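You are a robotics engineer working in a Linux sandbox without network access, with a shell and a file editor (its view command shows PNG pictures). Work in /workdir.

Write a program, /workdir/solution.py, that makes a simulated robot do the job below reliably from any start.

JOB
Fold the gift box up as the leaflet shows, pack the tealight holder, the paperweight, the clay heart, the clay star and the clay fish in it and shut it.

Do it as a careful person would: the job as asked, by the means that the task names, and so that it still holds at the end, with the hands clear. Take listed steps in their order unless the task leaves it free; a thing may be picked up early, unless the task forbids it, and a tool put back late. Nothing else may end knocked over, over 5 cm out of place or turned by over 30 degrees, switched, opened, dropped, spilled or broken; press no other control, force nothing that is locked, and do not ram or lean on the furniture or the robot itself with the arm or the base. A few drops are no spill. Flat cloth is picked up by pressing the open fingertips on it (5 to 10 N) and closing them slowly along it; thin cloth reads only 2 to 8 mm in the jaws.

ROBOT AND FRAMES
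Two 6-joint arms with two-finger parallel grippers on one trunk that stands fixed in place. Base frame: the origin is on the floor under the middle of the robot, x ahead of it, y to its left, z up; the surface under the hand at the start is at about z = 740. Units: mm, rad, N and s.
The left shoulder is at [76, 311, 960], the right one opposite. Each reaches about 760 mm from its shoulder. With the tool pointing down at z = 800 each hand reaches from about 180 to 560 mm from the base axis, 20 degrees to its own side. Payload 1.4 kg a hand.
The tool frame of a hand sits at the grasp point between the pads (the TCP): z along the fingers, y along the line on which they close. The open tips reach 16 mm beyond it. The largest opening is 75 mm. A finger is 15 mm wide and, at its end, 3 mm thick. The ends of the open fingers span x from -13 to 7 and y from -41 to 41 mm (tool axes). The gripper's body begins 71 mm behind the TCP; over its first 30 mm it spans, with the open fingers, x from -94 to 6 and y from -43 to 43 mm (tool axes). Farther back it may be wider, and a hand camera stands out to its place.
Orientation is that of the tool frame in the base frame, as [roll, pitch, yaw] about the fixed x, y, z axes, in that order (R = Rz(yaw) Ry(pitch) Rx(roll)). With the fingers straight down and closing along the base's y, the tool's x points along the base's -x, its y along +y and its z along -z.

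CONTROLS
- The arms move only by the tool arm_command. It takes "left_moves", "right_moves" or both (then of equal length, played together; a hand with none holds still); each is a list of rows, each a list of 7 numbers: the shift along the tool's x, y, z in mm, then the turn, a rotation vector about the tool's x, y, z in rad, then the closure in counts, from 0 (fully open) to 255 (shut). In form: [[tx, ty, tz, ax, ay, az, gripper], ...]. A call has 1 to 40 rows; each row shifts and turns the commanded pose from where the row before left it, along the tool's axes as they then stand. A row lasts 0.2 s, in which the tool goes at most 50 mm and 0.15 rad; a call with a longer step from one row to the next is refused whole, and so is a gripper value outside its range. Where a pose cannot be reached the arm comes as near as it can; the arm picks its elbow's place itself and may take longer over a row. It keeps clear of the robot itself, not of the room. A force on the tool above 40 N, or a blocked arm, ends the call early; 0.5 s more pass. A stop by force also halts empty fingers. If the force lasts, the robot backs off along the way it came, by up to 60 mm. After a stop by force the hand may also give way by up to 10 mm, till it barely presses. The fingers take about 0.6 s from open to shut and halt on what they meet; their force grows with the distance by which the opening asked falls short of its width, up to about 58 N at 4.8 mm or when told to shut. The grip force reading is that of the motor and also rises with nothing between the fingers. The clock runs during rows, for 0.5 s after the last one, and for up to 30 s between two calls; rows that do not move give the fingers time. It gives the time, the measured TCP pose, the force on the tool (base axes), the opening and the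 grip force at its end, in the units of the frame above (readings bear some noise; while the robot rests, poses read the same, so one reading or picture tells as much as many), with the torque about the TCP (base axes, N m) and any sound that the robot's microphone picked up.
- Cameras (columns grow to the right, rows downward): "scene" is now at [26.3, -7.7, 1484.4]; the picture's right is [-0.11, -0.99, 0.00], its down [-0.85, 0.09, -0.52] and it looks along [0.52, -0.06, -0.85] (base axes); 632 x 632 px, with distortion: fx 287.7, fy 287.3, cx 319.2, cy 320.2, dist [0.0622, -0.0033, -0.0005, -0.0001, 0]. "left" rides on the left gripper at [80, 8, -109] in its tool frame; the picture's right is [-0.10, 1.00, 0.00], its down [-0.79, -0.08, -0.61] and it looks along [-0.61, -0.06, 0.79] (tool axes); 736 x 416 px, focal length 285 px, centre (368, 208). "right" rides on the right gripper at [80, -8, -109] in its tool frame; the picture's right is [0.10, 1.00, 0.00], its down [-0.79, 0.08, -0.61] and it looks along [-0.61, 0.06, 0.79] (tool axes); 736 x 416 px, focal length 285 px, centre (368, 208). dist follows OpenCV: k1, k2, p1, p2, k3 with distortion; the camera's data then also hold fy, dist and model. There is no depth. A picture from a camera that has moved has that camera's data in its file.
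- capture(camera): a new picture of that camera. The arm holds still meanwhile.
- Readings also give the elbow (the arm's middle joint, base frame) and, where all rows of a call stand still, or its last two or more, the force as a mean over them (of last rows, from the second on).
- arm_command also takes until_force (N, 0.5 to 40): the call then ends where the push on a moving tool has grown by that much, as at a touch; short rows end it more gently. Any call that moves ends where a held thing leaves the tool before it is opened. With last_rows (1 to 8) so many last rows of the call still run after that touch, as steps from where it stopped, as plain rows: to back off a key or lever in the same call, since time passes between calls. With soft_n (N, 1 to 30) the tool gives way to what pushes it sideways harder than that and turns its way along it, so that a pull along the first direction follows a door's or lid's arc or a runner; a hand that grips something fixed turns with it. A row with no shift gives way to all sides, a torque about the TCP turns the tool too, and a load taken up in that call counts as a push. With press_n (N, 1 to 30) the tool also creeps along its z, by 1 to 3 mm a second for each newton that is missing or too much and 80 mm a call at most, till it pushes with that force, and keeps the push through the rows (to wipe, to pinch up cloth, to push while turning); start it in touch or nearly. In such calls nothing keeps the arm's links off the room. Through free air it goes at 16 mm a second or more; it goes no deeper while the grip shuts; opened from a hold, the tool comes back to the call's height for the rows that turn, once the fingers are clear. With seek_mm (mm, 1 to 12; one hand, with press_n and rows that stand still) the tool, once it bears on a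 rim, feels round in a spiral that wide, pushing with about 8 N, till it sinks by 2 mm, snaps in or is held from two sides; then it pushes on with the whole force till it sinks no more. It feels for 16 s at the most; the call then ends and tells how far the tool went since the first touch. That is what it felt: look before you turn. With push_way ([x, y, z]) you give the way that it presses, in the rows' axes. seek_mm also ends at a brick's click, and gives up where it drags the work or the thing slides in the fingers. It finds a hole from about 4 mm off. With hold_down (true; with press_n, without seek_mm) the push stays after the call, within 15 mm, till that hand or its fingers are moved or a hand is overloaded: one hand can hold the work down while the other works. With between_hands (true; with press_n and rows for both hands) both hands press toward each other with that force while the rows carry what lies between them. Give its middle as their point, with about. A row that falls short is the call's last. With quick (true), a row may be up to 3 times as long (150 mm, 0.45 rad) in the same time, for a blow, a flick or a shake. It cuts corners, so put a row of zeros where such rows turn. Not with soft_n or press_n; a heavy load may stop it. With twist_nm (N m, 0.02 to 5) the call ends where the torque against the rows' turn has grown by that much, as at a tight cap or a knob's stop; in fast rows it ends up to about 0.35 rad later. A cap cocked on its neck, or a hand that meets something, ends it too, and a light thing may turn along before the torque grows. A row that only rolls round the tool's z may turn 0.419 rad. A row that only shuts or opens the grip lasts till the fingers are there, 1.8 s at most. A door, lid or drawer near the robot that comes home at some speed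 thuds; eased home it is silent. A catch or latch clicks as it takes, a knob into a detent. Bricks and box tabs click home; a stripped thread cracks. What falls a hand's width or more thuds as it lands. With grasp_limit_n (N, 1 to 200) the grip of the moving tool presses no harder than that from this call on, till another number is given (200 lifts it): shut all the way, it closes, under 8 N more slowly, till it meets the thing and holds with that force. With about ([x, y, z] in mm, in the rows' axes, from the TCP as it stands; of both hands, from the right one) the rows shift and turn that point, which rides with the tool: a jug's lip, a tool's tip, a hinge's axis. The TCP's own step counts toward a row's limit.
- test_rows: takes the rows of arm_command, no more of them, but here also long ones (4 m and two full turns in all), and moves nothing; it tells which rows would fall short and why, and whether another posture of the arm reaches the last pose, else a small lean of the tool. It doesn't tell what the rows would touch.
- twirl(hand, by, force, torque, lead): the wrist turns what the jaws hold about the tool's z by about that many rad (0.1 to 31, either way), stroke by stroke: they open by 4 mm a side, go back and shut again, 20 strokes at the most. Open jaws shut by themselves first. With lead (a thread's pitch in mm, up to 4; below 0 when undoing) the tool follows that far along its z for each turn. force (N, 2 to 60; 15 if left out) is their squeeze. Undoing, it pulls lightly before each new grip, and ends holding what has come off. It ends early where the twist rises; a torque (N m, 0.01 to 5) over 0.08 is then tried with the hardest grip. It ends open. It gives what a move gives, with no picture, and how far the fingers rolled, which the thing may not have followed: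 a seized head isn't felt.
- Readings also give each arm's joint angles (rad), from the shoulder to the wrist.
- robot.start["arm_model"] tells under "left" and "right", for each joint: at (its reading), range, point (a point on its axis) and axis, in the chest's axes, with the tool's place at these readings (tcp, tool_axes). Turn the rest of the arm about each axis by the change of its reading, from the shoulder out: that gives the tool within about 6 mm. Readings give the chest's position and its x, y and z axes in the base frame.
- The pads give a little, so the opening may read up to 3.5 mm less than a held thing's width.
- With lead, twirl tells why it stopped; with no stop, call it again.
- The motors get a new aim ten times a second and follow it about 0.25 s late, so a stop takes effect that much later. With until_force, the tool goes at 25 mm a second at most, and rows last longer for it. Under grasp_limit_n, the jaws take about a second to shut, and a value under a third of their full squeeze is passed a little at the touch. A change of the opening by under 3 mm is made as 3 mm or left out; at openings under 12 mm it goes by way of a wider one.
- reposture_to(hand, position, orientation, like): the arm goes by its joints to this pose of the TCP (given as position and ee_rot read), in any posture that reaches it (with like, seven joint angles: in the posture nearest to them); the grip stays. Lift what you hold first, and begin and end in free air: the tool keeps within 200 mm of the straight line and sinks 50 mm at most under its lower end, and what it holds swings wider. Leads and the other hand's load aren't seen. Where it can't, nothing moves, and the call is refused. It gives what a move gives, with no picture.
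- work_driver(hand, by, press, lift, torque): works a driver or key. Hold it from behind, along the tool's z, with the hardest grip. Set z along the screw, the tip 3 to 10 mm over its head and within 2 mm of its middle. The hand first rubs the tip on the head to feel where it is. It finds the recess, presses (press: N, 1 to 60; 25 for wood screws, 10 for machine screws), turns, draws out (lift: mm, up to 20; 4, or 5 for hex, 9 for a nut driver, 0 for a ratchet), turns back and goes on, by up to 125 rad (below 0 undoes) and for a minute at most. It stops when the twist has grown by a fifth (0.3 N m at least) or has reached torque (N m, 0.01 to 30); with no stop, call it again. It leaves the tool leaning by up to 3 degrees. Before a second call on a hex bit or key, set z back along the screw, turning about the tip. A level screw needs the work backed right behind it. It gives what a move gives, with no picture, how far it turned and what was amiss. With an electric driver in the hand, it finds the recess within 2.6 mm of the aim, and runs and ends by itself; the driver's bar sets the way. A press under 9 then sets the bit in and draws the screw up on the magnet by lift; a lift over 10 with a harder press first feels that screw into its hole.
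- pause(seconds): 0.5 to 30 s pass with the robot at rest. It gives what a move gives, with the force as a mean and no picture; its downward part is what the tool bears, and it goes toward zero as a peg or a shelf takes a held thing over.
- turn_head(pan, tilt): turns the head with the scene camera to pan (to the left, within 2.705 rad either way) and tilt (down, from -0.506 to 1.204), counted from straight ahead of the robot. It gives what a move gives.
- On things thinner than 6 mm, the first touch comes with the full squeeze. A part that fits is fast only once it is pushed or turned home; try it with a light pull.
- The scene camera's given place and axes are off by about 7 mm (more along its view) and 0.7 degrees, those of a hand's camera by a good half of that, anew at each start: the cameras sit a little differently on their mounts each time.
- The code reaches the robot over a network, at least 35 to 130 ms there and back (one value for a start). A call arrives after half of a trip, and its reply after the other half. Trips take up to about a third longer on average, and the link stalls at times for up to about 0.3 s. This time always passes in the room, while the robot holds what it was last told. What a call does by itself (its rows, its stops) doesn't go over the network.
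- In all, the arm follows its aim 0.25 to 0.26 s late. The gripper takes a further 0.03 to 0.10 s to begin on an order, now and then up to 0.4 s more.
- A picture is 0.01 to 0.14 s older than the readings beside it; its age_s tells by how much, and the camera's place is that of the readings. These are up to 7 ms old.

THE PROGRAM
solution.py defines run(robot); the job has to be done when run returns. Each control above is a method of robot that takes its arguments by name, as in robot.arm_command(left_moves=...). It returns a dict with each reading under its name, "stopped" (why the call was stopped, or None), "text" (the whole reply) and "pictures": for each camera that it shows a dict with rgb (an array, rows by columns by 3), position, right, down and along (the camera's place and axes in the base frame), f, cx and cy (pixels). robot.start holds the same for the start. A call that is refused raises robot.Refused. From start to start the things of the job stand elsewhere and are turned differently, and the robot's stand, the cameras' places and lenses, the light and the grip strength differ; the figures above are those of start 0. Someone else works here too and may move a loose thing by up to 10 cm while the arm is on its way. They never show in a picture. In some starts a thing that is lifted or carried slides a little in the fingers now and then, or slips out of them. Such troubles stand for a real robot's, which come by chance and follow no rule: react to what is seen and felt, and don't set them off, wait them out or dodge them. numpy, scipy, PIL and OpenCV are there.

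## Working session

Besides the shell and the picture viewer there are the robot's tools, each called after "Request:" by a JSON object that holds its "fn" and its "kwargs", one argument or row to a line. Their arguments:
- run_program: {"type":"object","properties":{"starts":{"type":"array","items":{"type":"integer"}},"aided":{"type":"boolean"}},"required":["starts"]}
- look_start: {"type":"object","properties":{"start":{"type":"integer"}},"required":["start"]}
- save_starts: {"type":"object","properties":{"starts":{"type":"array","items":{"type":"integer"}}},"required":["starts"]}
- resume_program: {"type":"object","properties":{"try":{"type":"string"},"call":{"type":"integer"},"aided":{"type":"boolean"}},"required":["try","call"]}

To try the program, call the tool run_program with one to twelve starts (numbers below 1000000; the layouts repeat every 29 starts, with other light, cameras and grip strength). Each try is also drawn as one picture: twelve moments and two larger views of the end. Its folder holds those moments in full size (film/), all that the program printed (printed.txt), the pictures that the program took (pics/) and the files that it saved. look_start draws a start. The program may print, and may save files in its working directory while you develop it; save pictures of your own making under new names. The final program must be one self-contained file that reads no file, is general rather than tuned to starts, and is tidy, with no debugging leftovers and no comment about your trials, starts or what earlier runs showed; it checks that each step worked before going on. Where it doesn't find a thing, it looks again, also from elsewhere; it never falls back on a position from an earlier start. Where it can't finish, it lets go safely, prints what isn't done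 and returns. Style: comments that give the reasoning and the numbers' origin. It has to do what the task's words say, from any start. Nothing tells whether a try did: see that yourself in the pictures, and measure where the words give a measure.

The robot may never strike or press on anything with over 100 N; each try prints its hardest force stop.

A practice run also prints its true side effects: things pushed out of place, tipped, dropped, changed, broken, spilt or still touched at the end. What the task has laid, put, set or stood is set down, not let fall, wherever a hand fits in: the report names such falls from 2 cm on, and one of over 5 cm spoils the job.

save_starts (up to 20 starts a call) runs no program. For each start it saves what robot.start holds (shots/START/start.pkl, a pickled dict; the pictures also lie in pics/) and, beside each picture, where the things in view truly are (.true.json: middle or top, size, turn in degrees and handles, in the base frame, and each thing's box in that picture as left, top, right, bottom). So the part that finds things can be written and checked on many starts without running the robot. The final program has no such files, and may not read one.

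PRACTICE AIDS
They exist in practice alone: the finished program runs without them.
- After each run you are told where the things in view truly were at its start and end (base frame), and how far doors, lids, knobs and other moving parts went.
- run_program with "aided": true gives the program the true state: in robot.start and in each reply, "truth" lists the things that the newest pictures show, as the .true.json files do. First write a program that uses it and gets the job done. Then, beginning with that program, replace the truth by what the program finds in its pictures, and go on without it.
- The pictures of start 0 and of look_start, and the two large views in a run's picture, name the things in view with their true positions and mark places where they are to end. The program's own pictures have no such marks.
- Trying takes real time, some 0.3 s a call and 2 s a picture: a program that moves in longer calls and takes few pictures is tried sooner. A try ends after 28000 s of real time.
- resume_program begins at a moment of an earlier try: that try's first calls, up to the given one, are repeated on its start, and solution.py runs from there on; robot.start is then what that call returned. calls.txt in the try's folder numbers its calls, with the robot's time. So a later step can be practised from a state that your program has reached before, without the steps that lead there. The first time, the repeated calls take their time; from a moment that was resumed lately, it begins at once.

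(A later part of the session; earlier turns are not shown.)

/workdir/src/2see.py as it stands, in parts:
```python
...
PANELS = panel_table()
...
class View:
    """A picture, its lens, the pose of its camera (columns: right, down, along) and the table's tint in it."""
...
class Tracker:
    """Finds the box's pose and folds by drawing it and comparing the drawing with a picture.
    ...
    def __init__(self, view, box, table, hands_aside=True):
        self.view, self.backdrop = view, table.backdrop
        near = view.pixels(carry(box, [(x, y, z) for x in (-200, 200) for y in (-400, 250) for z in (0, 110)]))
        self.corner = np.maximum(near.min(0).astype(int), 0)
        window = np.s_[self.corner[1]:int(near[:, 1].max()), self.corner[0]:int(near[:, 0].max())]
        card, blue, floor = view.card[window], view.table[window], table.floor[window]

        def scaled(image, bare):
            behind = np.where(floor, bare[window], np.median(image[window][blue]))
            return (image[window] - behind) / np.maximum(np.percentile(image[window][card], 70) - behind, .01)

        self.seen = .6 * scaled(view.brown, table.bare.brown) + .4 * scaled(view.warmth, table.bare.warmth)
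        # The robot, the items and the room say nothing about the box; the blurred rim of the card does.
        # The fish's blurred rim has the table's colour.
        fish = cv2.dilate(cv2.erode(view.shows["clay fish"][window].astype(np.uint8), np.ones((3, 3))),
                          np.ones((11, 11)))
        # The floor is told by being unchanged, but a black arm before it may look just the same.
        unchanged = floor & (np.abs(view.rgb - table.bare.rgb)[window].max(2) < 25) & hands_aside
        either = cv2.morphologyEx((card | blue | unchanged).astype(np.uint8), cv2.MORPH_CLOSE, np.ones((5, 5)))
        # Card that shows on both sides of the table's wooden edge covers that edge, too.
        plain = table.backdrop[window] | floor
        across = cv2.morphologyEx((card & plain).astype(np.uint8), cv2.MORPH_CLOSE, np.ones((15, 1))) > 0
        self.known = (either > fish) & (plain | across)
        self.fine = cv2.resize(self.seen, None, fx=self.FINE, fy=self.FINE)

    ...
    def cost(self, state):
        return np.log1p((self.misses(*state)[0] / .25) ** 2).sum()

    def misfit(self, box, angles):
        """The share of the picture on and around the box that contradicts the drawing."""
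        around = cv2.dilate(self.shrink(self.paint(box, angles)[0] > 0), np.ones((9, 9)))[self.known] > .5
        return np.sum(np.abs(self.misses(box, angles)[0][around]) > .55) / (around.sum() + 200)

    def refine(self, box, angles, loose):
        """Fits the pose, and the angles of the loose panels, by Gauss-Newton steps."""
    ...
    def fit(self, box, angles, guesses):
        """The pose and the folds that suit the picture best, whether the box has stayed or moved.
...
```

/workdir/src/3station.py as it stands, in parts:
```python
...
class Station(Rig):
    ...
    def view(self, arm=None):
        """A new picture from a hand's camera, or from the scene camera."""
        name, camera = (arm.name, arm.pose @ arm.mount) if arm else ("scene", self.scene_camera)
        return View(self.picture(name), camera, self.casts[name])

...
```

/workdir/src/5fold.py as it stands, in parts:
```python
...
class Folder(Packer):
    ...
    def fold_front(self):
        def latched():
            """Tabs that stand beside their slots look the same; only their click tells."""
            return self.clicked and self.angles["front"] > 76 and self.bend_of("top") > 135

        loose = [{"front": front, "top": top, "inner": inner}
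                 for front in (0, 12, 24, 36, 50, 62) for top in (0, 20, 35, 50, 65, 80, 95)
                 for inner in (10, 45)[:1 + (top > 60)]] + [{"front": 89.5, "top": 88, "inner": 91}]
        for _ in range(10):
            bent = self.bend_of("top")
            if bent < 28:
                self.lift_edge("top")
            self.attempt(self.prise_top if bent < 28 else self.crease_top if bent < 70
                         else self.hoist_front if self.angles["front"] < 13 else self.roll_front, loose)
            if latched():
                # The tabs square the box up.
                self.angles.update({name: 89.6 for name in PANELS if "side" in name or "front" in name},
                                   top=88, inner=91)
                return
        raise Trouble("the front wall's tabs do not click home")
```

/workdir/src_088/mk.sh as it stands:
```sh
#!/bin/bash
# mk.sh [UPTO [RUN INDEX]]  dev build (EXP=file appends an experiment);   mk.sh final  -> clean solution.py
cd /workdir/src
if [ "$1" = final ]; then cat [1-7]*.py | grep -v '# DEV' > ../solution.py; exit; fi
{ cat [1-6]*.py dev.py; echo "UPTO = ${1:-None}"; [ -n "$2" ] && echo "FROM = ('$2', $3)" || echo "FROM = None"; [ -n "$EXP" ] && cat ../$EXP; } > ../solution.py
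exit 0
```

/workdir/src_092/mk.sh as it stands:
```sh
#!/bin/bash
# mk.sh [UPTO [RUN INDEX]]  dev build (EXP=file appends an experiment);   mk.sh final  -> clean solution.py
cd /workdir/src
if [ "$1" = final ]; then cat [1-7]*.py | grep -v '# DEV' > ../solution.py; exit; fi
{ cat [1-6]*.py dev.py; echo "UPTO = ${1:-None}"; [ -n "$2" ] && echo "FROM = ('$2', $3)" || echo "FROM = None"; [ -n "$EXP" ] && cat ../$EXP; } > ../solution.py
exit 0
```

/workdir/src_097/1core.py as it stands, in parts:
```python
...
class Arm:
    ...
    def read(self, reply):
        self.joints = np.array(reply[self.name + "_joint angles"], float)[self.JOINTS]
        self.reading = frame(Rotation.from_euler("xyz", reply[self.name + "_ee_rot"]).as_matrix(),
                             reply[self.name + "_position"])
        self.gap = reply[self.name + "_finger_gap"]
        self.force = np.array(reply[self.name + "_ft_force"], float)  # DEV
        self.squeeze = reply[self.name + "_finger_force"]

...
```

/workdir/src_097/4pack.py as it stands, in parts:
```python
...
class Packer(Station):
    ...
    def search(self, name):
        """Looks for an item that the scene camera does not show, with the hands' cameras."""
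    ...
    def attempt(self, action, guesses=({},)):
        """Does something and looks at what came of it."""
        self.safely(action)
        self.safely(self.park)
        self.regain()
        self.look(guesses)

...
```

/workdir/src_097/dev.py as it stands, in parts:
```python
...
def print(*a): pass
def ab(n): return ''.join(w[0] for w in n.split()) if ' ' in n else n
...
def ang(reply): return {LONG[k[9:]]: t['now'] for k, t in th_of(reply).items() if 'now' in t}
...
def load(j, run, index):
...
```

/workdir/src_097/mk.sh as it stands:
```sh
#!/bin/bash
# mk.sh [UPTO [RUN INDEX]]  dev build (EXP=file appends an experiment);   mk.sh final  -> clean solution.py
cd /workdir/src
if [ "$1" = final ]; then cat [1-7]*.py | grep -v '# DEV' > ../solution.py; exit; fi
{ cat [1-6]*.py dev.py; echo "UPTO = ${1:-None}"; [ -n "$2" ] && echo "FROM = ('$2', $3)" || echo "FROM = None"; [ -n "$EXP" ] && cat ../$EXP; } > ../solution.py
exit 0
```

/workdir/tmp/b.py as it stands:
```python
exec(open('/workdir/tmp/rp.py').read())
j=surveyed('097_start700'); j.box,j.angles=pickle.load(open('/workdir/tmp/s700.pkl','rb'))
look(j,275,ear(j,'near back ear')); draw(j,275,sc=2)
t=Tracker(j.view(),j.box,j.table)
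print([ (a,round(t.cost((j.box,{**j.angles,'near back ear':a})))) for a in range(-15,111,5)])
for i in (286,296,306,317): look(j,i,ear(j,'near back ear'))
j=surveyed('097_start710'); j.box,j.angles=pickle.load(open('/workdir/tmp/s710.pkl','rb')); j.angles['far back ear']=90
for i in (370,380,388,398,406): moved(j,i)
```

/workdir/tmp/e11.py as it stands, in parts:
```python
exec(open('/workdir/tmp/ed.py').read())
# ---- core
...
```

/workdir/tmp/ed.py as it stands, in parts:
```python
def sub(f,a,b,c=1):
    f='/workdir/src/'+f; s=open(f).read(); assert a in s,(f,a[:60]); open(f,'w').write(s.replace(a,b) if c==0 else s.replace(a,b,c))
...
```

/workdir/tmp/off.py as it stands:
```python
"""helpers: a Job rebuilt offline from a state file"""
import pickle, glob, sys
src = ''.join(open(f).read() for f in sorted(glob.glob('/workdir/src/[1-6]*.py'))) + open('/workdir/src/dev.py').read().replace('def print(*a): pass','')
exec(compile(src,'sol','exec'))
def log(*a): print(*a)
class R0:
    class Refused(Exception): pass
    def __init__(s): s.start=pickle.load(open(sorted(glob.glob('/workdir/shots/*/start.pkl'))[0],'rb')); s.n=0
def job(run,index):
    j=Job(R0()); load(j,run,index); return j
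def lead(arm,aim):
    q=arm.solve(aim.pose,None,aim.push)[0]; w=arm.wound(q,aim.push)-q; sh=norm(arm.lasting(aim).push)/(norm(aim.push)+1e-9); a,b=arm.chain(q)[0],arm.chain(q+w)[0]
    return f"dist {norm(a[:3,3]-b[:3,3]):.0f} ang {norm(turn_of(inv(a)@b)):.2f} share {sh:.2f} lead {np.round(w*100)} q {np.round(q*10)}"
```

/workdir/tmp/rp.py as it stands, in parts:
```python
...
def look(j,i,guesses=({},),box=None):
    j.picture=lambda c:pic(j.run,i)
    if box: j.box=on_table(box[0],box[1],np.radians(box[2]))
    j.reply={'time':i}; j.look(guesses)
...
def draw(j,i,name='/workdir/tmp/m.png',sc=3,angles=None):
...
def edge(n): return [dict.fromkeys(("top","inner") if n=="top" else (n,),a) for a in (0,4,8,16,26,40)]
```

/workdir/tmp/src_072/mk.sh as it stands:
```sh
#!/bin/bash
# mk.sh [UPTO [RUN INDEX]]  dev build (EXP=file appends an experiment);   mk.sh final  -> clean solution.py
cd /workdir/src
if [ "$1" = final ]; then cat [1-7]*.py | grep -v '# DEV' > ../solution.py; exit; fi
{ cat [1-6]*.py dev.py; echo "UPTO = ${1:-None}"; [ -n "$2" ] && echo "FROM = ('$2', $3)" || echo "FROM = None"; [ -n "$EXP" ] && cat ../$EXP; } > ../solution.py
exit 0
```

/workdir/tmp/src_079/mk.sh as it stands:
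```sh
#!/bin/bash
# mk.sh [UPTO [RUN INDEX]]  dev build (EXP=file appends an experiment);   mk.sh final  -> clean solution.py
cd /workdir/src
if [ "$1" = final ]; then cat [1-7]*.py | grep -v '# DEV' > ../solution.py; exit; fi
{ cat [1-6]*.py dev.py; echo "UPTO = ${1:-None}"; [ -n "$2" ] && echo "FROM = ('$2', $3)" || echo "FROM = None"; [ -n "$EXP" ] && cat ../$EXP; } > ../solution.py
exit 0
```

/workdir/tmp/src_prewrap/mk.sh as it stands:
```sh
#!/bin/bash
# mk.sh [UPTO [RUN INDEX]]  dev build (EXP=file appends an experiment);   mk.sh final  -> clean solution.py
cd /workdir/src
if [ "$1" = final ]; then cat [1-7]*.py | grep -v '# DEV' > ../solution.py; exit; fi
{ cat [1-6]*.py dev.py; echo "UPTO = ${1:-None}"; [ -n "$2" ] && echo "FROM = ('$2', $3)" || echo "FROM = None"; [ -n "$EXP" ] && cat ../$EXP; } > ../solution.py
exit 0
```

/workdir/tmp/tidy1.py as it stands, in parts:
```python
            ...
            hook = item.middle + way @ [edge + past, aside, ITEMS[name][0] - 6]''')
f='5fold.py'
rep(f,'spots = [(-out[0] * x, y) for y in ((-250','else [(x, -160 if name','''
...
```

```bash
cd /workdir; cat > tmp/audit.py <<'E'
exec(open('/workdir/tmp/off.py').read())
import os
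SH={ab(n):n for n in PANELS}
loose_front = [{"front": front, "top": top, "inner": inner} for front in (0, 12, 24, 36, 50, 62) for top in (0, 20, 35, 50, 65, 80, 95) for inner in (10, 45)[:1 + (top > 60)]] + [{"front": 89.5, "top": 88, "inner": 91}]
for d in sys.argv[1:]:
    run=os.path.basename(d)
    if not os.path.exists(d+'/state_5.pkl'): continue
    j=job(run,5); L=pickle.load(open(d+'/log.pkl','rb'))
    looks={}
    step=0
    for l in open(d+'/out.txt'):
        m=re.match(r'== (\d+)',l)
        if m: step=int(m[1])
        if l.startswith(' look'): looks[int(l.split()[1])]=(step,[SH[x] for x in re.findall(r' (\w+)=',l)],l)
    checks=[];ears=[];odd=[]
    for c,s,r in L[1:]:
        if c!='scene' or s['cam'] is None: continue
        v=View(r['pictures']['scene'],j.scene_camera,j.casts['scene'])
        parked=all(abs(p[1,3])>440 and p[2,3]>1000 for p in s['state'].values())
        if not parked:
            checks.append(Tracker(v,s['box'],j.table,False).misfit(s['box'],s['angles'])); continue
        k=min(looks,key=lambda t:abs(t-r['time']))
        if abs(k-r['time'])>8: continue
        step,names,l=looks[k]; A=ang(r)
        if names and 'ear' in names[0]:
            t=Tracker(v,s['box'],j.table); e=names[0]
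            g=[{e:a,names[1]:s['angles'][names[1]]} for a in range(-15,111,5)]
            box,an=t.fit(s['box'],s['angles'],g)
            cs={a:t.cost((box,{**an,e:a})) for a in range(-15,111,5)}
            ears.append(f"{ab(e)} {an[e]:.0f}/{A.get(e,0):.0f} m{min(c for a,c in cs.items() if a<66)-min(c for a,c in cs.items() if a>78):.0f}")
    print(run[-3:],'checks',' '.join(f'{x:.3f}' for x in sorted(checks)[-3:]),'|',' | '.join(ears),flush=True)
E
(ls -d runs/09[256]_* | sed -n '1~2p' | xargs python tmp/audit.py > tmp/au1.txt 2>&1 &) ; ls -d runs/09[256]_* | sed -n '2~2p' | xargs python tmp/audit.py > tmp/au2.txt 2>&1; sleep 5; cat tmp/au1.txt tmp/au2.txt
```

```text
Traceback (most recent call last):
  File "/workdir/tmp/audit.py", line 22, in <module>
    k=min(looks,key=lambda t:abs(t-r['time']))
  File "/workdir/tmp/audit.py", line 22, in <lambda>
    k=min(looks,key=lambda t:abs(t-r['time']))
                                   ~^^^^^^^^
KeyError: 'time'
Traceback (most recent call last):
  File "/workdir/tmp/audit.py", line 22, in <module>
    k=min(looks,key=lambda t:abs(t-r['time']))
  File "/workdir/tmp/audit.py", line 22, in <lambda>
    k=min(looks,key=lambda t:abs(t-r['time']))
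                                   ~^^^^^^^^
KeyError: 'time'
```

```bash
cd /workdir; python - <<'E'
import pickle
L=pickle.load(open('runs/095_start407/log.pkl','rb'))
c,s,r=L[30]; print(r.keys(), r['text'][:300]); print({k:v for k,v in r['pictures'][c].items() if k!='rgb'}); print(s['state'])
E
grep -n '^ look' runs/095_start407/out.txt | head -50 | cut -c1-140
```

```text
dict_keys(['stopped', 'text', 'taken', 'truth', 'pictures']) taken
{'position': array([  28. ,   -0. , 1485.8]), 'right': array([ 1.e-04, -1.e+00,  0.e+00]), 'down': array([-8.421e-01, -1.000e-04, -5.393e-01]), 'along': array([ 5.393e-01,  1.000e-04, -8.421e-01]), 'f': 262.6, 'cx': 319.2, 'cy': 320.2, 'fy': 262.3, 'dist': array([ 0.0622, -0.0033, -0.0005, -0.0001,  0.    ]), 'model': 'radial', 'age_s': 0.04}
{'left': array([[ 9.87336839e-01, -1.52113730e-01, -4.50264298e-02,
         2.59604600e+02],
       [-1.16186268e-01, -5.00131923e-01, -8.58119345e-01,
         1.49549629e+02],
       [ 1.08012579e-01,  8.52484295e-01, -5.11472199e-01,
         8.55996583e+02],
       [ 0.00000000e+00,  0.00000000e+00,  0.00000000e+00,
         1.00000000e+00]]), 'right': array([[-4.46446287e-01,  8.43779545e-01,  2.97862034e-01,
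         3.76090645e+02],
       [ 7.76749978e-01,  2.00181627e-01,  5.97148882e-01,
        -1.04407672e+02],
       [ 4.44235506e-01,  4.97959230e-01, -7.44776088e-01,
         8.69111357e+02],
       [ 0.00000000e+00,  0.00000000e+00,  0.00000000e+00,
         1.00000000e+00]])}
14: look 70 box [474.3  21.3] -14.1 err [0. 0.] -0.1 fit 0.000 
27: look 133 box [474.3  21.4] -14.1 err [-0.  0.] -0.1 fit 0.000 
29: look 133 box [474.3  21.3] -14.1 err [-0.  0.] -0.1 fit 0.000 
31: look 166 box [381.1  10.5] -4.1 err [-1.2  1.1] -0.1 fit 0.000 
32: look 192 box [370.2  10.4] -1.7 err [-1.2  1.1] -0.7 fit 0.000 
38: look 233 box [370.4  10.4] -1.8 err [-0.9  1.1] -0.8 fit 0.000 ns=13() 
62: look 294 box [370.5  10.8] -2.0 err [-0.8  1.4] -0.0 fit 0.000 ns=84() 
67: look 336 box [370.2  10.7] -1.6 err [-1.2  1.3] -0.6 fit 0.000 fs=6() 
86: look 394 box [370.1  11.2] -1.4 err [-1.2  1.8] -0.4 fit 0.000 fs=84() 
91: look 432 box [370.2  11.2] -1.4 err [-1.1  1.8] -0.4 fit 0.000 nfe=100(85.9) ns=83() 
96: look 473 box [370.5  11.2] -1.5 err [-0.9  1.9] -0.5 fit 0.000 ffe=91() fs=84() 
101: look 512 box [370.5  11.1] -1.5 err [-0.9  1.7] -0.5 fit 0.000 nbe=91() ns=83() 
106: look 555 box [370.4  11.1] -1.5 err [-1.   1.7] -0.5 fit 0.000 fbe=90() fs=85() 
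112: look 595 box [370.3  10.9] -1.5 err [-1.   1.6] -0.5 fit 0.000 top=4(2.2) inner=6(7.0) 
123: look 630 box [370.3  10.3] -1.5 err [-1.1  1. ] -0.5 fit 0.000 front=2(0.0) top=24(24.0) inner=11(12.3) 
138: look 668 box [370.3  10.2] -1.5 err [-1.   0.9] -0.5 fit 0.000 front=2(0.6) top=83(78.2) inner=5(12.5) 
142: look 701 box [370.4  11.1] -1.5 err [-1.   0.7] -0.5 fit 0.000 front=23(22.2) top=75() inner=15(11.2) 
169: look 762 box [369.5  10.8] -1.3 err [-0.9  1.5] -0.3 fit 0.000 front=89(89.5) top=80(82.2) inner=80() 
174: look 806 box [369.7  10.7] -1.3 err [-0.6  1.4] -0.3 fit 0.000 fw=8(9.1) 
187: look 851 box [369.9  10.6] -1.4 err [-1.5  1.3] -0.4 fit 0.000 fw=94(92.5) 
193: look 899 box [370.   10.6] -1.5 err [-1.3  1.3] -0.5 fit 0.000 nw=9(8.7) 
198: look 947 box [369.7  10.7] -1.6 err [-0.7  1.3] -0.6 fit 0.000 nw=12(12.0) 
220: look 1001 box [369.8  10.8] -1.6 err [-1.5  1.4] -0.6 fit 0.000 nw=92(94.9) 
226: look 1046 box [369.9  10.6] -1.6 err [-1.4  1.2] -0.6 fit 0.000 flap=10(10.7) 
234: look 1087 box [369.9  10.4] -1.6 err [-1.4  1.1] -0.6 fit 0.000 flap=53(52.6) 
239: look 1124 box [370.   10.4] -1.6 err [-1.4  1. ] -0.6 fit 0.000 
244: look 1159 box [370.4  10.4] -1.7 err [-1.   1.1] -0.7 fit 0.000 
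249: look 1201 box [370.4  10.4] -1.7 err [-1.   1.1] -0.7 fit 0.000 
255: look 1247 box [370.8  10.4] -1.7 err [-0.6  1.1] -0.7 fit 0.000 
261: look 1298 box [370.8  10.5] -1.7 err [-0.6  1.1] -0.7 fit 0.000 
266: look 1359 box [371.4  11.5] -1.1 err [-1.   2.1] -0.1 fit 0.000 back=37(40.6) lid=9(6.1) flap=52(51.9) 
280: look 1421 box [371.6  15.8] -0.8  fit 0.000 back=87() lid=96() flap=88() no: fish,older,eight,heart, star
```

```bash
cd /workdir; cat > tmp/audit.py <<'E'
exec(open('/workdir/tmp/off.py').read())
import os
SH={ab(n):n for n in PANELS}
loose_front = [{"front": front, "top": top, "inner": inner} for front in (0, 12, 24, 36, 50, 62) for top in (0, 20, 35, 50, 65, 80, 95) for inner in (10, 45)[:1 + (top > 60)]] + [{"front": 89.5, "top": 88, "inner": 91}]
stages = ((0, 0), (14, 4), (28, 5), (40, 7), (6, 32), (48, 20),(48, 34), (48, 52), (70, 55), (85, 65), (88, 78))
ajar = [{"back": back, "lid": lid, "flap": flap} for back, lid in stages for flap in (20, 55)]
for d in sys.argv[1:]:
    run=os.path.basename(d)
    if not os.path.exists(d+'/state_5.pkl'): continue
    j=job(run,5); L=pickle.load(open(d+'/log.pkl','rb'))
    looks=[dict((SH[x],float(v)) for x,v in re.findall(r' (\w+)=(-?\d+)',l)) for l in open(d+'/out.txt') if l.startswith(' look')]
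    P=[(s,r,all(abs(p[1,3])>440 and p[2,3]>1000 for p in s['state'].values())) for c,s,r in L[1:] if c=='scene' and s['cam'] is not None]
    if sum(p[2] for p in P)!=len(looks): print(run,'mismatch',sum(p[2] for p in P),len(looks)); continue
    checks=[];ears=[];odd=[];k=-1
    for s,r,parked in P:
        v=View(r['pictures']['scene'],j.scene_camera,j.casts['scene'])
        if not parked:
            checks.append(Tracker(v,s['box'],j.table,False).misfit(s['box'],s['angles'])); continue
        k+=1; old=looks[k]; names=list(old); A=ang(r)
        if not names: continue
        e=names[0]; t=Tracker(v,s['box'],j.table)
        if 'ear' in e: g=[{e:a,names[1]:s['angles'][names[1]]} for a in range(-15,111,5)]
        elif e=='front': g=loose_front
        elif e=='back': g=ajar[:12] if s['angles']['back']<80 and old['back']<60 else ajar[6:]+[{"back": 88, "lid": 92, "flap": 88}]
        elif old[e]<30: g=[dict.fromkeys(names,a) for a in (0,4,8,16,26,40)]
        else: g=[{e:a} for a in range(0,111,5)]
        box,an=t.refine(*min(((s['box'],{**s['angles'],**x}) for x in g),key=t.cost),names)
        if 'ear' in e:
            cs={a:t.cost((box,{**an,e:a})) for a in range(-15,111,5)}
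            ears.append(f"{an[e]:.0f} m{min(c for a,c in cs.items() if a<66)-min(c for a,c in cs.items() if a>78):.0f}")
        elif max(abs(an[n]-old[n]) for n in names)>(2 if len(names)==1 else 5): odd.append(' '.join(f"{ab(n)} {old[n]:.0f}>{an[n]:.0f}({A.get(n,'')})" for n in names))
    print(run[-3:],'checks',' '.join(f'{x:.3f}' for x in sorted(checks)[-3:]),'|',', '.join(ears),'|','; '.join(odd),flush=True)
E
export OMP_NUM_THREADS=1 OPENBLAS_NUM_THREADS=1; (ls -d runs/09[256]_* | sed -n '1~2p' | xargs python tmp/audit.py > tmp/au1.txt 2>&1 &) ; ls -d runs/09[256]_* | sed -n '2~2p' | xargs python tmp/audit.py > tmp/au2.txt 2>&1; sleep 12; cat tmp/au1.txt tmp/au2.txt
```

```text
Traceback (most recent call last):
  File "/workdir/tmp/audit.py", line 22, in <module>
    if 'ear' in e: g=[{e:a,names[1]:s['angles'][names[1]]} for a in range(-15,111,5)]
                           ~~~~~^^^
IndexError: list index out of range
Traceback (most recent call last):
  File "/workdir/tmp/audit.py", line 22, in <module>
    if 'ear' in e: g=[{e:a,names[1]:s['angles'][names[1]]} for a in range(-15,111,5)]
                           ~~~~~^^^
IndexError: list index out of range
```

```bash
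cd /workdir; sed -i "s/if 'ear' in e/if e.endswith(' ear')/" tmp/audit.py; export OMP_NUM_THREADS=1 OPENBLAS_NUM_THREADS=1; (ls -d runs/09[256]_* | sed -n '1~2p' | xargs python tmp/audit.py > tmp/au1.txt 2>&1 &) ; ls -d runs/09[256]_* | sed -n '2~2p' | xargs python tmp/audit.py > tmp/au2.txt 2>&1; sleep 12; cat tmp/au1.txt tmp/au2.txt
```

```text
333 checks 0.021 0.022 0.033 | 101 m42, 111 m96, 89 m9, 91 m63 | front 3>2(-0.0) top 23>29(26.7) inner 11>6(9.8); front 26>31(23.9) top 76>48(78.5) inner 11>21(8.7)
350 checks 0.008 0.010 0.015 | 101 m71, 94 m119, 91 m19, 87 m64 | 
361 checks 0.010 0.011 0.020 | 101 m86, 92 m140, 90 m17, 89 m93 | 
368 checks 0.013 0.015 0.016 | 101 m93, 92 m139, 90 m16, 90 m100 | 
375 checks 0.013 0.013 0.015 | 100 m58, 91 m126, 93 m21, 85 m68 | 
356 checks 0.009 0.010 0.010 | 101 m56, 93 m90, 90 m10, 89 m49 | 
409 checks 0.011 0.012 0.012 | 99 m78, 93 m138, 91 m24, 89 m74 | 
412 checks 0.009 0.011 0.012 | 100 m55, 92 m95, 91 m16, 91 m59 | 
415 checks 0.010 0.010 0.011 | 100 m52, 93 m86, 92 m12, 90 m56 | 
421 checks 0.016 0.016 0.019 | 100 m91, 91 m157, 93 m32, 89 m97 | 
428 checks 0.010 0.010 0.010 | 100 m84, 91 m153, 86 m14, 90 m105 | 
428 checks 0.010 0.011 0.262 | 100 m87, 91 m155, 89 m24, 89 m97 | 
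446 checks 0.008 0.009 0.009 | 101 m63, 93 m103, 91 m11, 89 m61 | 
452 checks 0.010 0.010 0.012 | 100 m80, 93 m135, 90 m18, 89 m84 | 
455 checks 0.014 0.016 0.016 | 100 m69, 91 m122, 93 m22, 90 m97 | 
458 checks 0.015 0.016 0.023 | 100 m82, 91 m162, 94 m27, 90 m104 | 
462 checks 0.016 0.017 0.020 | 100 m58, 92 m105, 93 m16, 91 m71 | 
348 checks 0.011 0.012 0.014 | 99 m61, 92 m105, 90 m13, 89 m70 | front 6>5(0.0) top 16>28(27.3) inner 13>1(5.5)
352 checks 0.018 0.027 0.028 | 101 m88, 92 m154, 92 m23, 88 m88 | front 25>29(22.7) top 77>52(78.9) inner 8>21(6.6)
358 checks 0.010 0.011 0.012 | 101 m56, 92 m97, 92 m14, 90 m68 | front 4>-3(-0.0) top 78>83(86.9) inner 6>7(1.5); front 23>28(23.3) top 79>52() inner 13>20(0.6)
367 checks 0.010 0.010 0.032 | 99 m48, 93 m73, 91 m10, 88 m47 | nw 13>16(11.6)
372 checks 0.014 0.014 0.015 | 101 m81, 92 m128, 93 m25, 87 m74 | ns 5>1(); front 25>24(22.1) top 73>80(79.8) inner 12>9(5.7)
392 checks 0.014 0.015 0.017 | 101 m57, 93 m102, 90 m17, 89 m54 | 
407 checks 0.010 0.011 0.012 | 100 m84, 91 m136, 91 m21, 90 m88 | front 23>24(22.2) top 75>70() inner 15>38(11.2)
411 checks 0.009 0.010 0.013 | 102 m50, 94 m86, 88 m8, 89 m52 | 
413 checks 0.009 0.010 0.011 | 101 m64, 93 m118, 92 m26, 87 m74 | 
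418 checks 0.010 0.012 0.017 | 101 m89, 91 m158, 91 m26, 90 m134 | 
422 checks 0.011 0.012 0.036 | 100 m61, 93 m118, 91 m21, 87 m68 | 
431 checks 0.009 0.009 0.011 | 100 m94, 112 m158, 91 m26, 90 m105 | 
439 checks 0.018 0.021 0.021 | 100 m82, 91 m172, 93 m37, 88 m98 | front 27>31() top 79>42(82.3) inner 7>27(6.2)
449 checks 0.012 0.012 0.050 | 100 m45, 106 m97, 91 m17, 89 m63 | 
453 checks 0.010 0.011 0.013 | 101 m57, 93 m97, 91 m13, 89 m61 | front 4>4(0.0) top 20>27(27.2) inner 11>4(7.2)
456 checks 0.013 0.014 0.028 | 100 m63, 112 m129, 90 m19, 89 m81 | front 5>5(-0.0) top 21>29(26.4) inner 13>6(11.1)
461 checks 0.008 0.009 0.009 | 101 m45, 93 m90, 91 m11, 89 m54 | ns 8>0()
463 checks 0.013 0.014 0.014 | 101 m74, 93 m129, 90 m16, 87 m73 | 
```

```bash
cd /workdir; sed -e "s/box,an=t.refine(\*min(((s\['box'\],{\*\*s\['angles'\],\*\*x}) for x in g),key=t.cost),names)/box,an=t.fit(s['box'],s['angles'],g)/" -e "s/if not names: continue/if not names or names[0] not in ('front','near side','near wing'): continue/" tmp/audit.py > tmp/audit2.py; export OMP_NUM_THREADS=1 OPENBLAS_NUM_THREADS=1; (python tmp/audit2.py runs/092_start{333,352,358,372} runs/096_start461 > tmp/au1.txt 2>&1 &) ; python tmp/audit2.py runs/092_start{348,367} runs/095_start407 runs/096_start{439,453,456} > tmp/au2.txt 2>&1; sleep 3; cat tmp/au1.txt tmp/au2.txt; grep -E '^ look.* ns=' runs/092_start372/out.txt runs/096_start461/out.txt | head -12
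```

```text
333 checks 0.021 0.022 0.033 |  | 
352 checks 0.018 0.027 0.028 |  | front 25>29(22.7) top 77>52(78.9) inner 8>21(6.6)
358 checks 0.010 0.011 0.012 |  | front 3>3(-0.0) top 22>16(30.4) inner 7>13(1.4)
372 checks 0.014 0.014 0.015 |  | front -1>5(0.4) top 84>83(82.2) inner 6>1(6.7)
461 checks 0.008 0.009 0.009 |  | ns 8>0()
348 checks 0.011 0.012 0.014 |  | front 6>5(0.0) top 16>28(27.3) inner 13>1(5.5)
367 checks 0.010 0.010 0.032 |  | nw 13>16(11.6)
407 checks 0.010 0.011 0.012 |  | 
439 checks 0.018 0.021 0.021 |  | 
453 checks 0.010 0.011 0.013 |  | 
456 checks 0.013 0.014 0.028 |  | 
runs/092_start372/out.txt: look 262 box [373.2  13.4] -1.2 err [-0.3  0.4] -0.2 fit 0.000 ns=5() 
runs/092_start372/out.txt: look 304 box [373.7  13.1] -1.5 err [0.2 0.2] -0.5 fit 0.000 ns=16() 
runs/092_start372/out.txt: look 361 box [372.8  13. ] -1.6 err [-0.7  1. ] -0.6 fit 0.000 ns=84() 
runs/092_start372/out.txt: look 539 box [371.7  12.4] -0.7 err [-0.8  0.5] 0.3 fit 0.000 nfe=101(85.8) ns=83() 
runs/092_start372/out.txt: look 620 box [371.8  12.2] -0.8 err [0.3 0.3] 0.2 fit 0.000 nbe=93() ns=83() 
runs/096_start461/out.txt: look 273 box [374.6  12.7] -0.4 err [-1.   0.4] -0.4 fit 0.000 ns=8() 
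runs/096_start461/out.txt: look 333 box [374.8  13. ] -0.5 err [-0.9  0.6] 0.5 fit 0.000 ns=84() 
runs/096_start461/out.txt: look 468 box [375.3  13.1] -0.1 err [-0.3  0.8] -0.1 fit 0.000 nfe=101(85.7) ns=81() 
runs/096_start461/out.txt: look 546 box [375.   12.9] -0.1 err [-0.6  0.6] -0.1 fit 0.000 nbe=91() ns=82() 
```

```bash
cd /workdir; cat > tmp/c.py <<'E'
exec(open('/workdir/tmp/rp.py').read())
run='096_start461'; j=job(run,5); L=pickle.load(open(f'/workdir/runs/{run}/log.pkl','rb'))
P=[(s,r) for c,s,r in L[1:] if c=='scene' and s['cam'] is not None and all(abs(p[1,3])>440 and p[2,3]>1000 for p in s['state'].values())]
looks=[l for l in open(f'/workdir/runs/{run}/out.txt') if l.startswith(' look')]
k=[i for i,l in enumerate(looks) if 'ns=' in l][0]; s,r=P[k]; print(looks[k])
pic=lambda run,i,cam='scene': r['pictures']['scene']
j.run=run; j.box,j.angles=s['box'],s['angles']; j.park=lambda:None; j.shot=r
look(j,0,edge('near side')); draw(j,0,sc=2.4)
t=Tracker(j.view(),j.box,j.table)
print([ (a,round(t.cost((j.box,{**j.angles,'near side':a})))) for a in range(-4,41,2)])
E
python tmp/c.py; grep -A12 '== 5' runs/096_start461/out.txt | cut -c1-170
```

```text
 look 273 box [374.6  12.7] -0.4 err [-1.   0.4] -0.4 fit 0.000 ns=8() 

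 look 0 box [374.6  12.7] -0.4 err [-1.   0.4] -0.4 fit 0.000 ns=0() 
[(-4, 1118), (-2, 1118), (0, 1107), (2, 1108), (4, 1116), (6, 1130), (8, 1153), (10, 1182), (12, 1215), (14, 1293), (16, 1371), (18, 1448), (20, 1519), (22, 1612), (24, 1705), (26, 1808), (28, 1893), (30, 1983), (32, 2085), (34, 2203), (36, 2302), (38, 2414), (40, 2526)]
== 5 fold the near side up (call 105, 230 s, real 349, near 312)
  plan left 16.4 15.1 [ 0.1 -0.2 -1. ] (19, array([ 24.8, -55. ,   2.7]))
    hold r miss [0.5 1.  0.7] x [ 5.1  1.  17.6] gap 0.0 42.4    
    met l miss [-1.1 -0.5  4.1]  gap 61.6 0.7 tilt [0.1 0.8 0.1] err [-0.3  0.3] -0.3  
    waited l miss [-1.4 -0.8  0. ]  gap 55.9 7.6 tilt [0.1 1.1 0.4] ns=25.0   
 look 273 box [374.6  12.7] -0.4 err [-1.   0.4] -0.4 fit 0.000 ns=8() 
  plan left 28.9 20.0 [ 0.1 -0.4 -0.9] (29, array([ 39.9, -27.7,   3.3]))
    hold r miss [-0.7 -1.3 -0.5] x [ 1.9 -0.4 22.2] gap 0.0 42.2  ns=8.8   
    follow 33 gain 1.00 miss [ 3.9  0.  -3. ] slid 0.0 ns=40.3
    follow 32 gain 1.05 miss [ 2.3  0.  -5.3] slid -0.3 ns=47.0
    follow 30 gain 1.15 miss [ 2.6  0.  -5.2] slid -0.2 ns=53.2
    follow 20 gain 1.20 miss [-0.4 -0.  -3.4] slid -0.2 ns=89.5
    follow 14 gain 0.85 miss [-1.1 -0.  -3.6] slid -0.2 ns=107.0
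```

View /workdir/tmp/m.png

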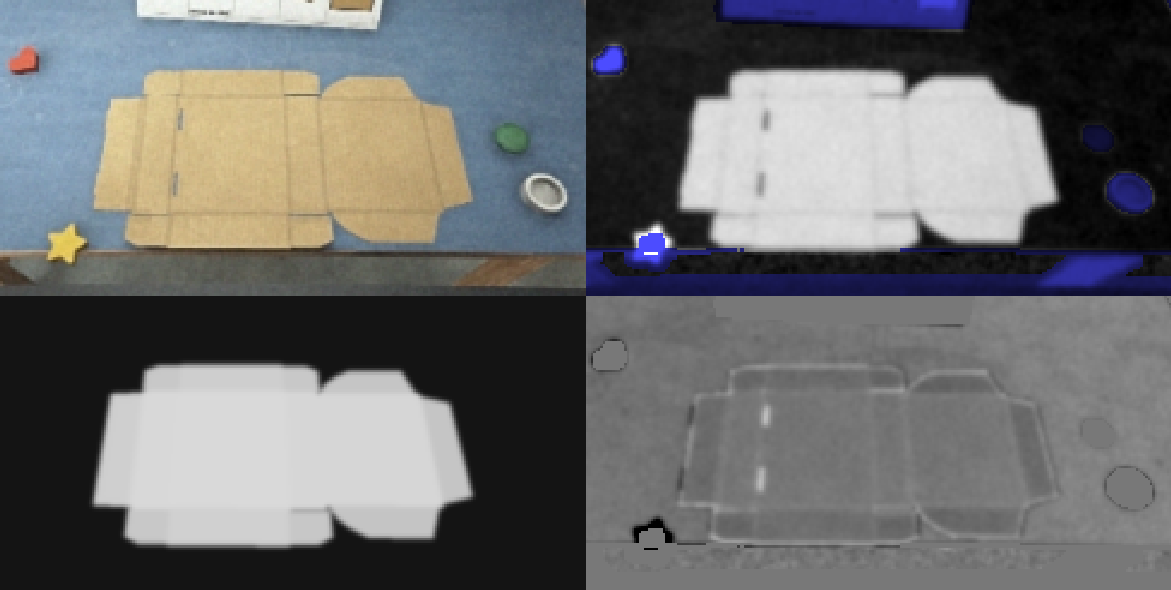

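```bash
cd /workdir; python - <<'E'
exec(open('/workdir/tmp/ed.py').read())
sub('2see.py','''        across = cv2.morphologyEx((card & plain).astype(np.uint8), cv2.MORPH_CLOSE, np.ones((15, 1))) > 0
''','''        solid = cv2.morphologyEx((card & plain).astype(np.uint8), cv2.MORPH_OPEN, np.ones((5, 5)))
        across = cv2.morphologyEx(solid, cv2.MORPH_CLOSE, np.ones((15, 1))) > 0
''')
sub('5fold.py','''            self.attempt(self.prise_top if bent < 28 else self.crease_top if bent < 70
                         else self.hoist_front if self.angles["front"] < 13 else self.roll_front, loose)
''','''            # The top's bend shows less well once the wall is hoisted, and may then read 20 degrees low.
            hoisted = self.angles["front"] >= 13
            self.attempt(self.prise_top if bent < 28 else self.crease_top if bent < (58 if hoisted else 70)
                         else self.roll_front if hoisted else self.hoist_front, loose)
''')
E
python tmp/c.py; python tmp/b.py; export OMP_NUM_THREADS=1 OPENBLAS_NUM_THREADS=1; (python tmp/audit2.py runs/092_start{352,358,372} > tmp/au1.txt 2>&1 &) ; python tmp/audit2.py runs/092_start{348,367} runs/096_start{439,461} > tmp/au2.txt 2>&1;  cat tmp/au1.txt tmp/au2.txt; grep -h '^ look.*front=' runs/09[256]*/out.txt | awk '{print $(NF-2),$(NF-1),$NF}' | sed 's/[a-z]*=//g' | awk '{split($1,a,"(");split($2,b,"(");split($3,c,"("); if (a[1]>=8 && a[1]<70) print}' | sort -n | tr '\n' ';'
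```

```text
 look 273 box [374.6  12.7] -0.4 err [-1.   0.4] -0.4 fit 0.000 ns=8() 

 look 0 box [374.6  12.7] -0.4 err [-1.   0.4] -0.4 fit 0.000 ns=8() 
[(-4, 1075), (-2, 1075), (0, 1066), (2, 1065), (4, 1062), (6, 1065), (8, 1061), (10, 1065), (12, 1075), (14, 1111), (16, 1169), (18, 1229), (20, 1292), (22, 1372), (24, 1463), (26, 1564), (28, 1648), (30, 1734), (32, 1841), (34, 1956), (36, 2057), (38, 2169), (40, 2279)]
 look 275 box [374.1  11.5] 2.4  fit 0.000 nbe=91() ns=84() 
[(-15, 1817), (-10, 1808), (-5, 1781), (0, 1771), (5, 1785), (10, 1784), (15, 1784), (20, 1782), (25, 1779), (30, 1774), (35, 1770), (40, 1766), (45, 1755), (50, 1754), (55, 1752), (60, 1751), (65, 1751), (70, 1749), (75, 1746), (80, 1739), (85, 1725), (90, 1715), (95, 1720), (100, 1731), (105, 1740), (110, 1748)]
 look 286 box [374.3  11.5] 2.4  fit 0.000 nbe=94() ns=81() 
 look 296 box [374.1  11.3] 2.4  fit 0.000 nbe=92() ns=79() 
 look 306 box [374.1  11.3] 2.4  fit 0.000 nbe=93() ns=78() 
 look 317 box [374.2  11.1] 2.4  fit 0.000 nbe=93() ns=77() 
 check 370 0.031
 check 380 0.04
 check 388 0.029
 check 398 0.038
 check 406 0.03
352 checks 0.019 0.027 0.029 |  | 
358 checks 0.010 0.011 0.012 |  | 
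372 checks 0.014 0.014 0.015 |  | front -1>4(0.4) top 84>82(82.2) inner 6>3(6.7)
348 checks 0.011 0.012 0.015 |  | 
367 checks 0.010 0.010 0.033 |  | nw 13>15(11.6)
439 checks 0.018 0.021 0.021 |  | 
461 checks 0.008 0.009 0.009 |  | 
8(0.0) 81(83.7) 3(7.6);8(0.6) 67(81.1) 12(4.8);8(0.9) 78(83.2) 4(5.6);8(0.9) 81(84.2) 4(7.4);8(1.1) 81(79.1) 1(11.2);9(1.0) 80(82.2) 0(5.1);10(0.5) 77(83.8) 3(5.6);23(21.7) 79(82.3) 12(8.3);23(22.2) 75() 15(11.2);23(22.7) 77(81.7) 13(5.8);23(23.3) 79() 13(0.6);24(21.1) 80(83.8) 10(7.6);24(22.0) 80(82.5) 8(5.7);24(22.1) 80(84.8) 10(5.4);24(23.1) 78(79.8) 10(6.2);25(22.1) 73(79.8) 12(5.7);25(22.1) 80(82.2) 9(5.9);25(22.3) 76(78.4) 14(10.6);25(22.7) 77(78.9) 8(6.6);25(22.7) 79(82.3) 10(6.7);25(22.9) 79(84.3) 11(5.1);25(23.3) 78(83.4) 10(4.6);26(22.1) 78(83.8) 9(4.7);26(22.5) 74(83.0) 14(5.6);26(23.1) 72(78.1) 15(9.0);26(23.1) 78(79.9) 9(6.6);26(23.3) 75(83.4) 15(4.7);26(23.4) 78(84.5) 11(4.2);26(23.6) 78(82.9) 9(4.7);26(23.9) 76(78.5) 11(8.7);27() 79(82.3) 7(6.2);27(14.8) 53(88.0) 22(7.4);27(21.8) 77(83.3) 8(4.8);27(22.1) 64(78.2) 10(7.8);27(23.2) 76() 11(5.1);27(23.8) 77(84.0) 10(3.8);28(22.4) 77(83.4) 9(5.4);28(23.0) 70() 16(4.7);30(20.9) 51(82.3) 20(4.4);30(22.5) 50(81.0) 20(6.3);30(22.7) 54(82.6) 17(4.1);31(22.5) 50(81.5) 20(4.8);31(23.0) 50(79.9) 19(6.3);
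```

```bash
cd /workdir; sed -i 's/hoisted = self.angles\["front"\] >= 13/hoisted = self.angles["front"] > 16/' src/5fold.py; python - <<'E'
import glob,re,collections
D=collections.defaultdict(list)
for d in sorted(glob.glob('runs/09[256]_*')):
    step=None
    for l in open(d+'/out.txt'):
        m=re.match(r'== (\d+)',l)
        if m: step=int(m[1])
        if l.startswith(' look'):
            v={k:int(x) for k,x in re.findall(r' (\w+)=(-?\d+)',l)}; fit=float(re.search(r'fit ([\d.]+)',l)[1])
            if step in(5,6,12,13,14) and v: k=list(v)[0]; D[k+('' if v[k]>30 else ' edge')].append(v[k])
            if step==11 and v.get('front',0)>70: D['front'].append(v['front']); D['topsum'].append(v['top']+v['inner'])
            if step==11 and 'front' not in v and v: D['top edge'].append(v['top']+v['inner'])
            if step==11 and v.get('front',99)<15: D['bent'].append(v['top']+v['inner'])
            if step==21 and v: D['back' if v['back']<70 else 'shut back'].append(v['back']); 
            if step==21 and v and v['back']>=70: D['total'].append(v['back']+v['lid']); D['shutfit'].append(round(fit*1000))
            D['fit'].append(round(fit*1000))
for k,v in D.items(): print(k, sorted(collections.Counter(v).items()))
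E
```

```text
fit [(0, 1160), (1, 20), (2, 13)]
ns edge [(-1, 1), (0, 1), (2, 1), (3, 1), (5, 1), (6, 1), (7, 3), (8, 7), (9, 4), (10, 2), (12, 1), (13, 6), (14, 6), (15, 4), (16, 1)]
ns [(56, 1), (81, 2), (82, 7), (83, 13), (84, 10), (85, 3)]
fs edge [(-1, 1), (2, 1), (6, 9), (7, 8), (8, 11), (9, 8), (10, 1), (12, 1)]
fs [(71, 2), (72, 5), (74, 1), (75, 2), (76, 1), (77, 1), (79, 1), (82, 2), (83, 7), (84, 10), (85, 10), (86, 2)]
top edge [(4, 1), (8, 1), (9, 2), (10, 3), (11, 5), (12, 7), (13, 4), (14, 6), (15, 4), (16, 3), (17, 1)]
bent [(28, 1), (29, 2), (30, 2), (31, 8), (32, 4), (33, 4), (34, 10), (35, 4), (79, 1), (80, 2), (82, 4), (83, 1), (84, 3), (85, 7), (86, 2), (87, 6), (88, 3), (89, 2), (90, 3), (94, 1)]
front [(89, 17), (90, 18)]
topsum [(158, 1), (159, 3), (160, 8), (161, 8), (162, 6), (163, 5), (164, 4)]
fw edge [(4, 1), (5, 3), (6, 3), (7, 9), (8, 13), (9, 11), (10, 1), (12, 1), (14, 1)]
fw [(92, 3), (93, 8), (94, 8), (95, 4), (96, 2), (97, 6), (98, 4)]
nw edge [(6, 1), (7, 1), (8, 1), (9, 9), (10, 3), (11, 6), (12, 3), (13, 10), (14, 8), (15, 6), (16, 2), (17, 3), (20, 1)]
nw [(56, 1), (60, 1), (61, 1), (84, 1), (86, 2), (87, 1), (88, 8), (89, 7), (90, 8), (91, 5), (92, 3), (94, 1)]
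flap edge [(6, 1), (7, 6), (8, 13), (9, 6), (10, 4), (11, 2), (12, 2), (13, 1)]
flap [(51, 2), (52, 7), (53, 6), (54, 4), (55, 4), (56, 6), (58, 1), (59, 3), (60, 2)]
back [(34, 2), (35, 1), (36, 8), (37, 9), (38, 8), (39, 5), (40, 2)]
shut back [(86, 4), (87, 31)]
total [(181, 3), (182, 7), (183, 12), (184, 13)]
shutfit [(0, 35)]
```

```bash
cd /workdir; src/mk.sh final; python -c "import ast;ast.parse(open('solution.py').read())"; awk 'length>120{print FILENAME": "FNR}' solution.py; grep -nE '[^.]log\(|note\(|seen\(|keep\(|DEV|open\(|pickle|truth|true_item|changes\(' solution.py; diff tmp/final_097.py solution.py; cp solution.py tmp/final_098.py
```

```text
404a405,410
> 
> def shift_between(a, b):
>     """How far the blank's outline moves from one pose to another."""
>     return np.abs(carry(inv(a) @ b, OUTLINE) - OUTLINE).max()
> 
> 
774c780
<     def __init__(self, view, box, table):
---
>     def __init__(self, view, box, table, hands_aside=True):
790c796,797
<         unchanged = floor & (np.abs(view.rgb - table.bare.rgb)[window].max(2) < 25)
---
>         # The floor is told by being unchanged, but a black arm before it may look just the same.
>         unchanged = floor & (np.abs(view.rgb - table.bare.rgb)[window].max(2) < 25) & hands_aside
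792c799,803
<         self.known = (either > fish) & (table.backdrop[window] | floor)
---
>         # Card that shows on both sides of the table's wooden edge covers that edge, too.
>         plain = table.backdrop[window] | floor
>         solid = cv2.morphologyEx((card & plain).astype(np.uint8), cv2.MORPH_OPEN, np.ones((5, 5)))
>         across = cv2.morphologyEx(solid, cv2.MORPH_CLOSE, np.ones((15, 1))) > 0
>         self.known = (either > fish) & (plain | across)
913a925
>         self.alarm = self.box, 0.0      # where the box was thought to be, and the misfit, when it last seemed moved
1110,1111c1122,1127
<         misfit = Tracker(self.view(), self.box, self.table).misfit(self.box, self.angles)
<         return misfit > .07
---
>         misfit = Tracker(self.view(), self.box, self.table, hands_aside=False).misfit(self.box, self.angles)
>         # If the look after an alarm has found the box in its old place, so much misfit comes from the arms.
>         if misfit < max(.07, 1.3 * self.alarm[1] * (shift_between(self.alarm[0], self.box) < 6)):
>             return False
>         self.alarm = self.box, misfit
>         return True
1168c1184
<             if agreeing >= enough and np.abs(carry(inv(before) @ self.box, OUTLINE) - OUTLINE).max() < 6:
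---
>             if agreeing >= enough and shift_between(before, self.box) < 6:
1570c1586
<             if np.abs(carry(inv(goal) @ self.box, OUTLINE) - OUTLINE).max() < 10:
---
>             if shift_between(goal, self.box) < 10:
1937,1938c1953,1956
<             self.attempt(self.prise_top if bent < 28 else self.crease_top if bent < 70
<                          else self.hoist_front if self.angles["front"] < 13 else self.roll_front, loose)
---
>             # The top's bend shows less well once the wall is hoisted, and may then read 20 degrees low.
>             hoisted = self.angles["front"] > 16
>             self.attempt(self.prise_top if bent < 28 else self.crease_top if bent < (58 if hoisted else 70)
>                          else self.roll_front if hoisted else self.hoist_front, loose)
```

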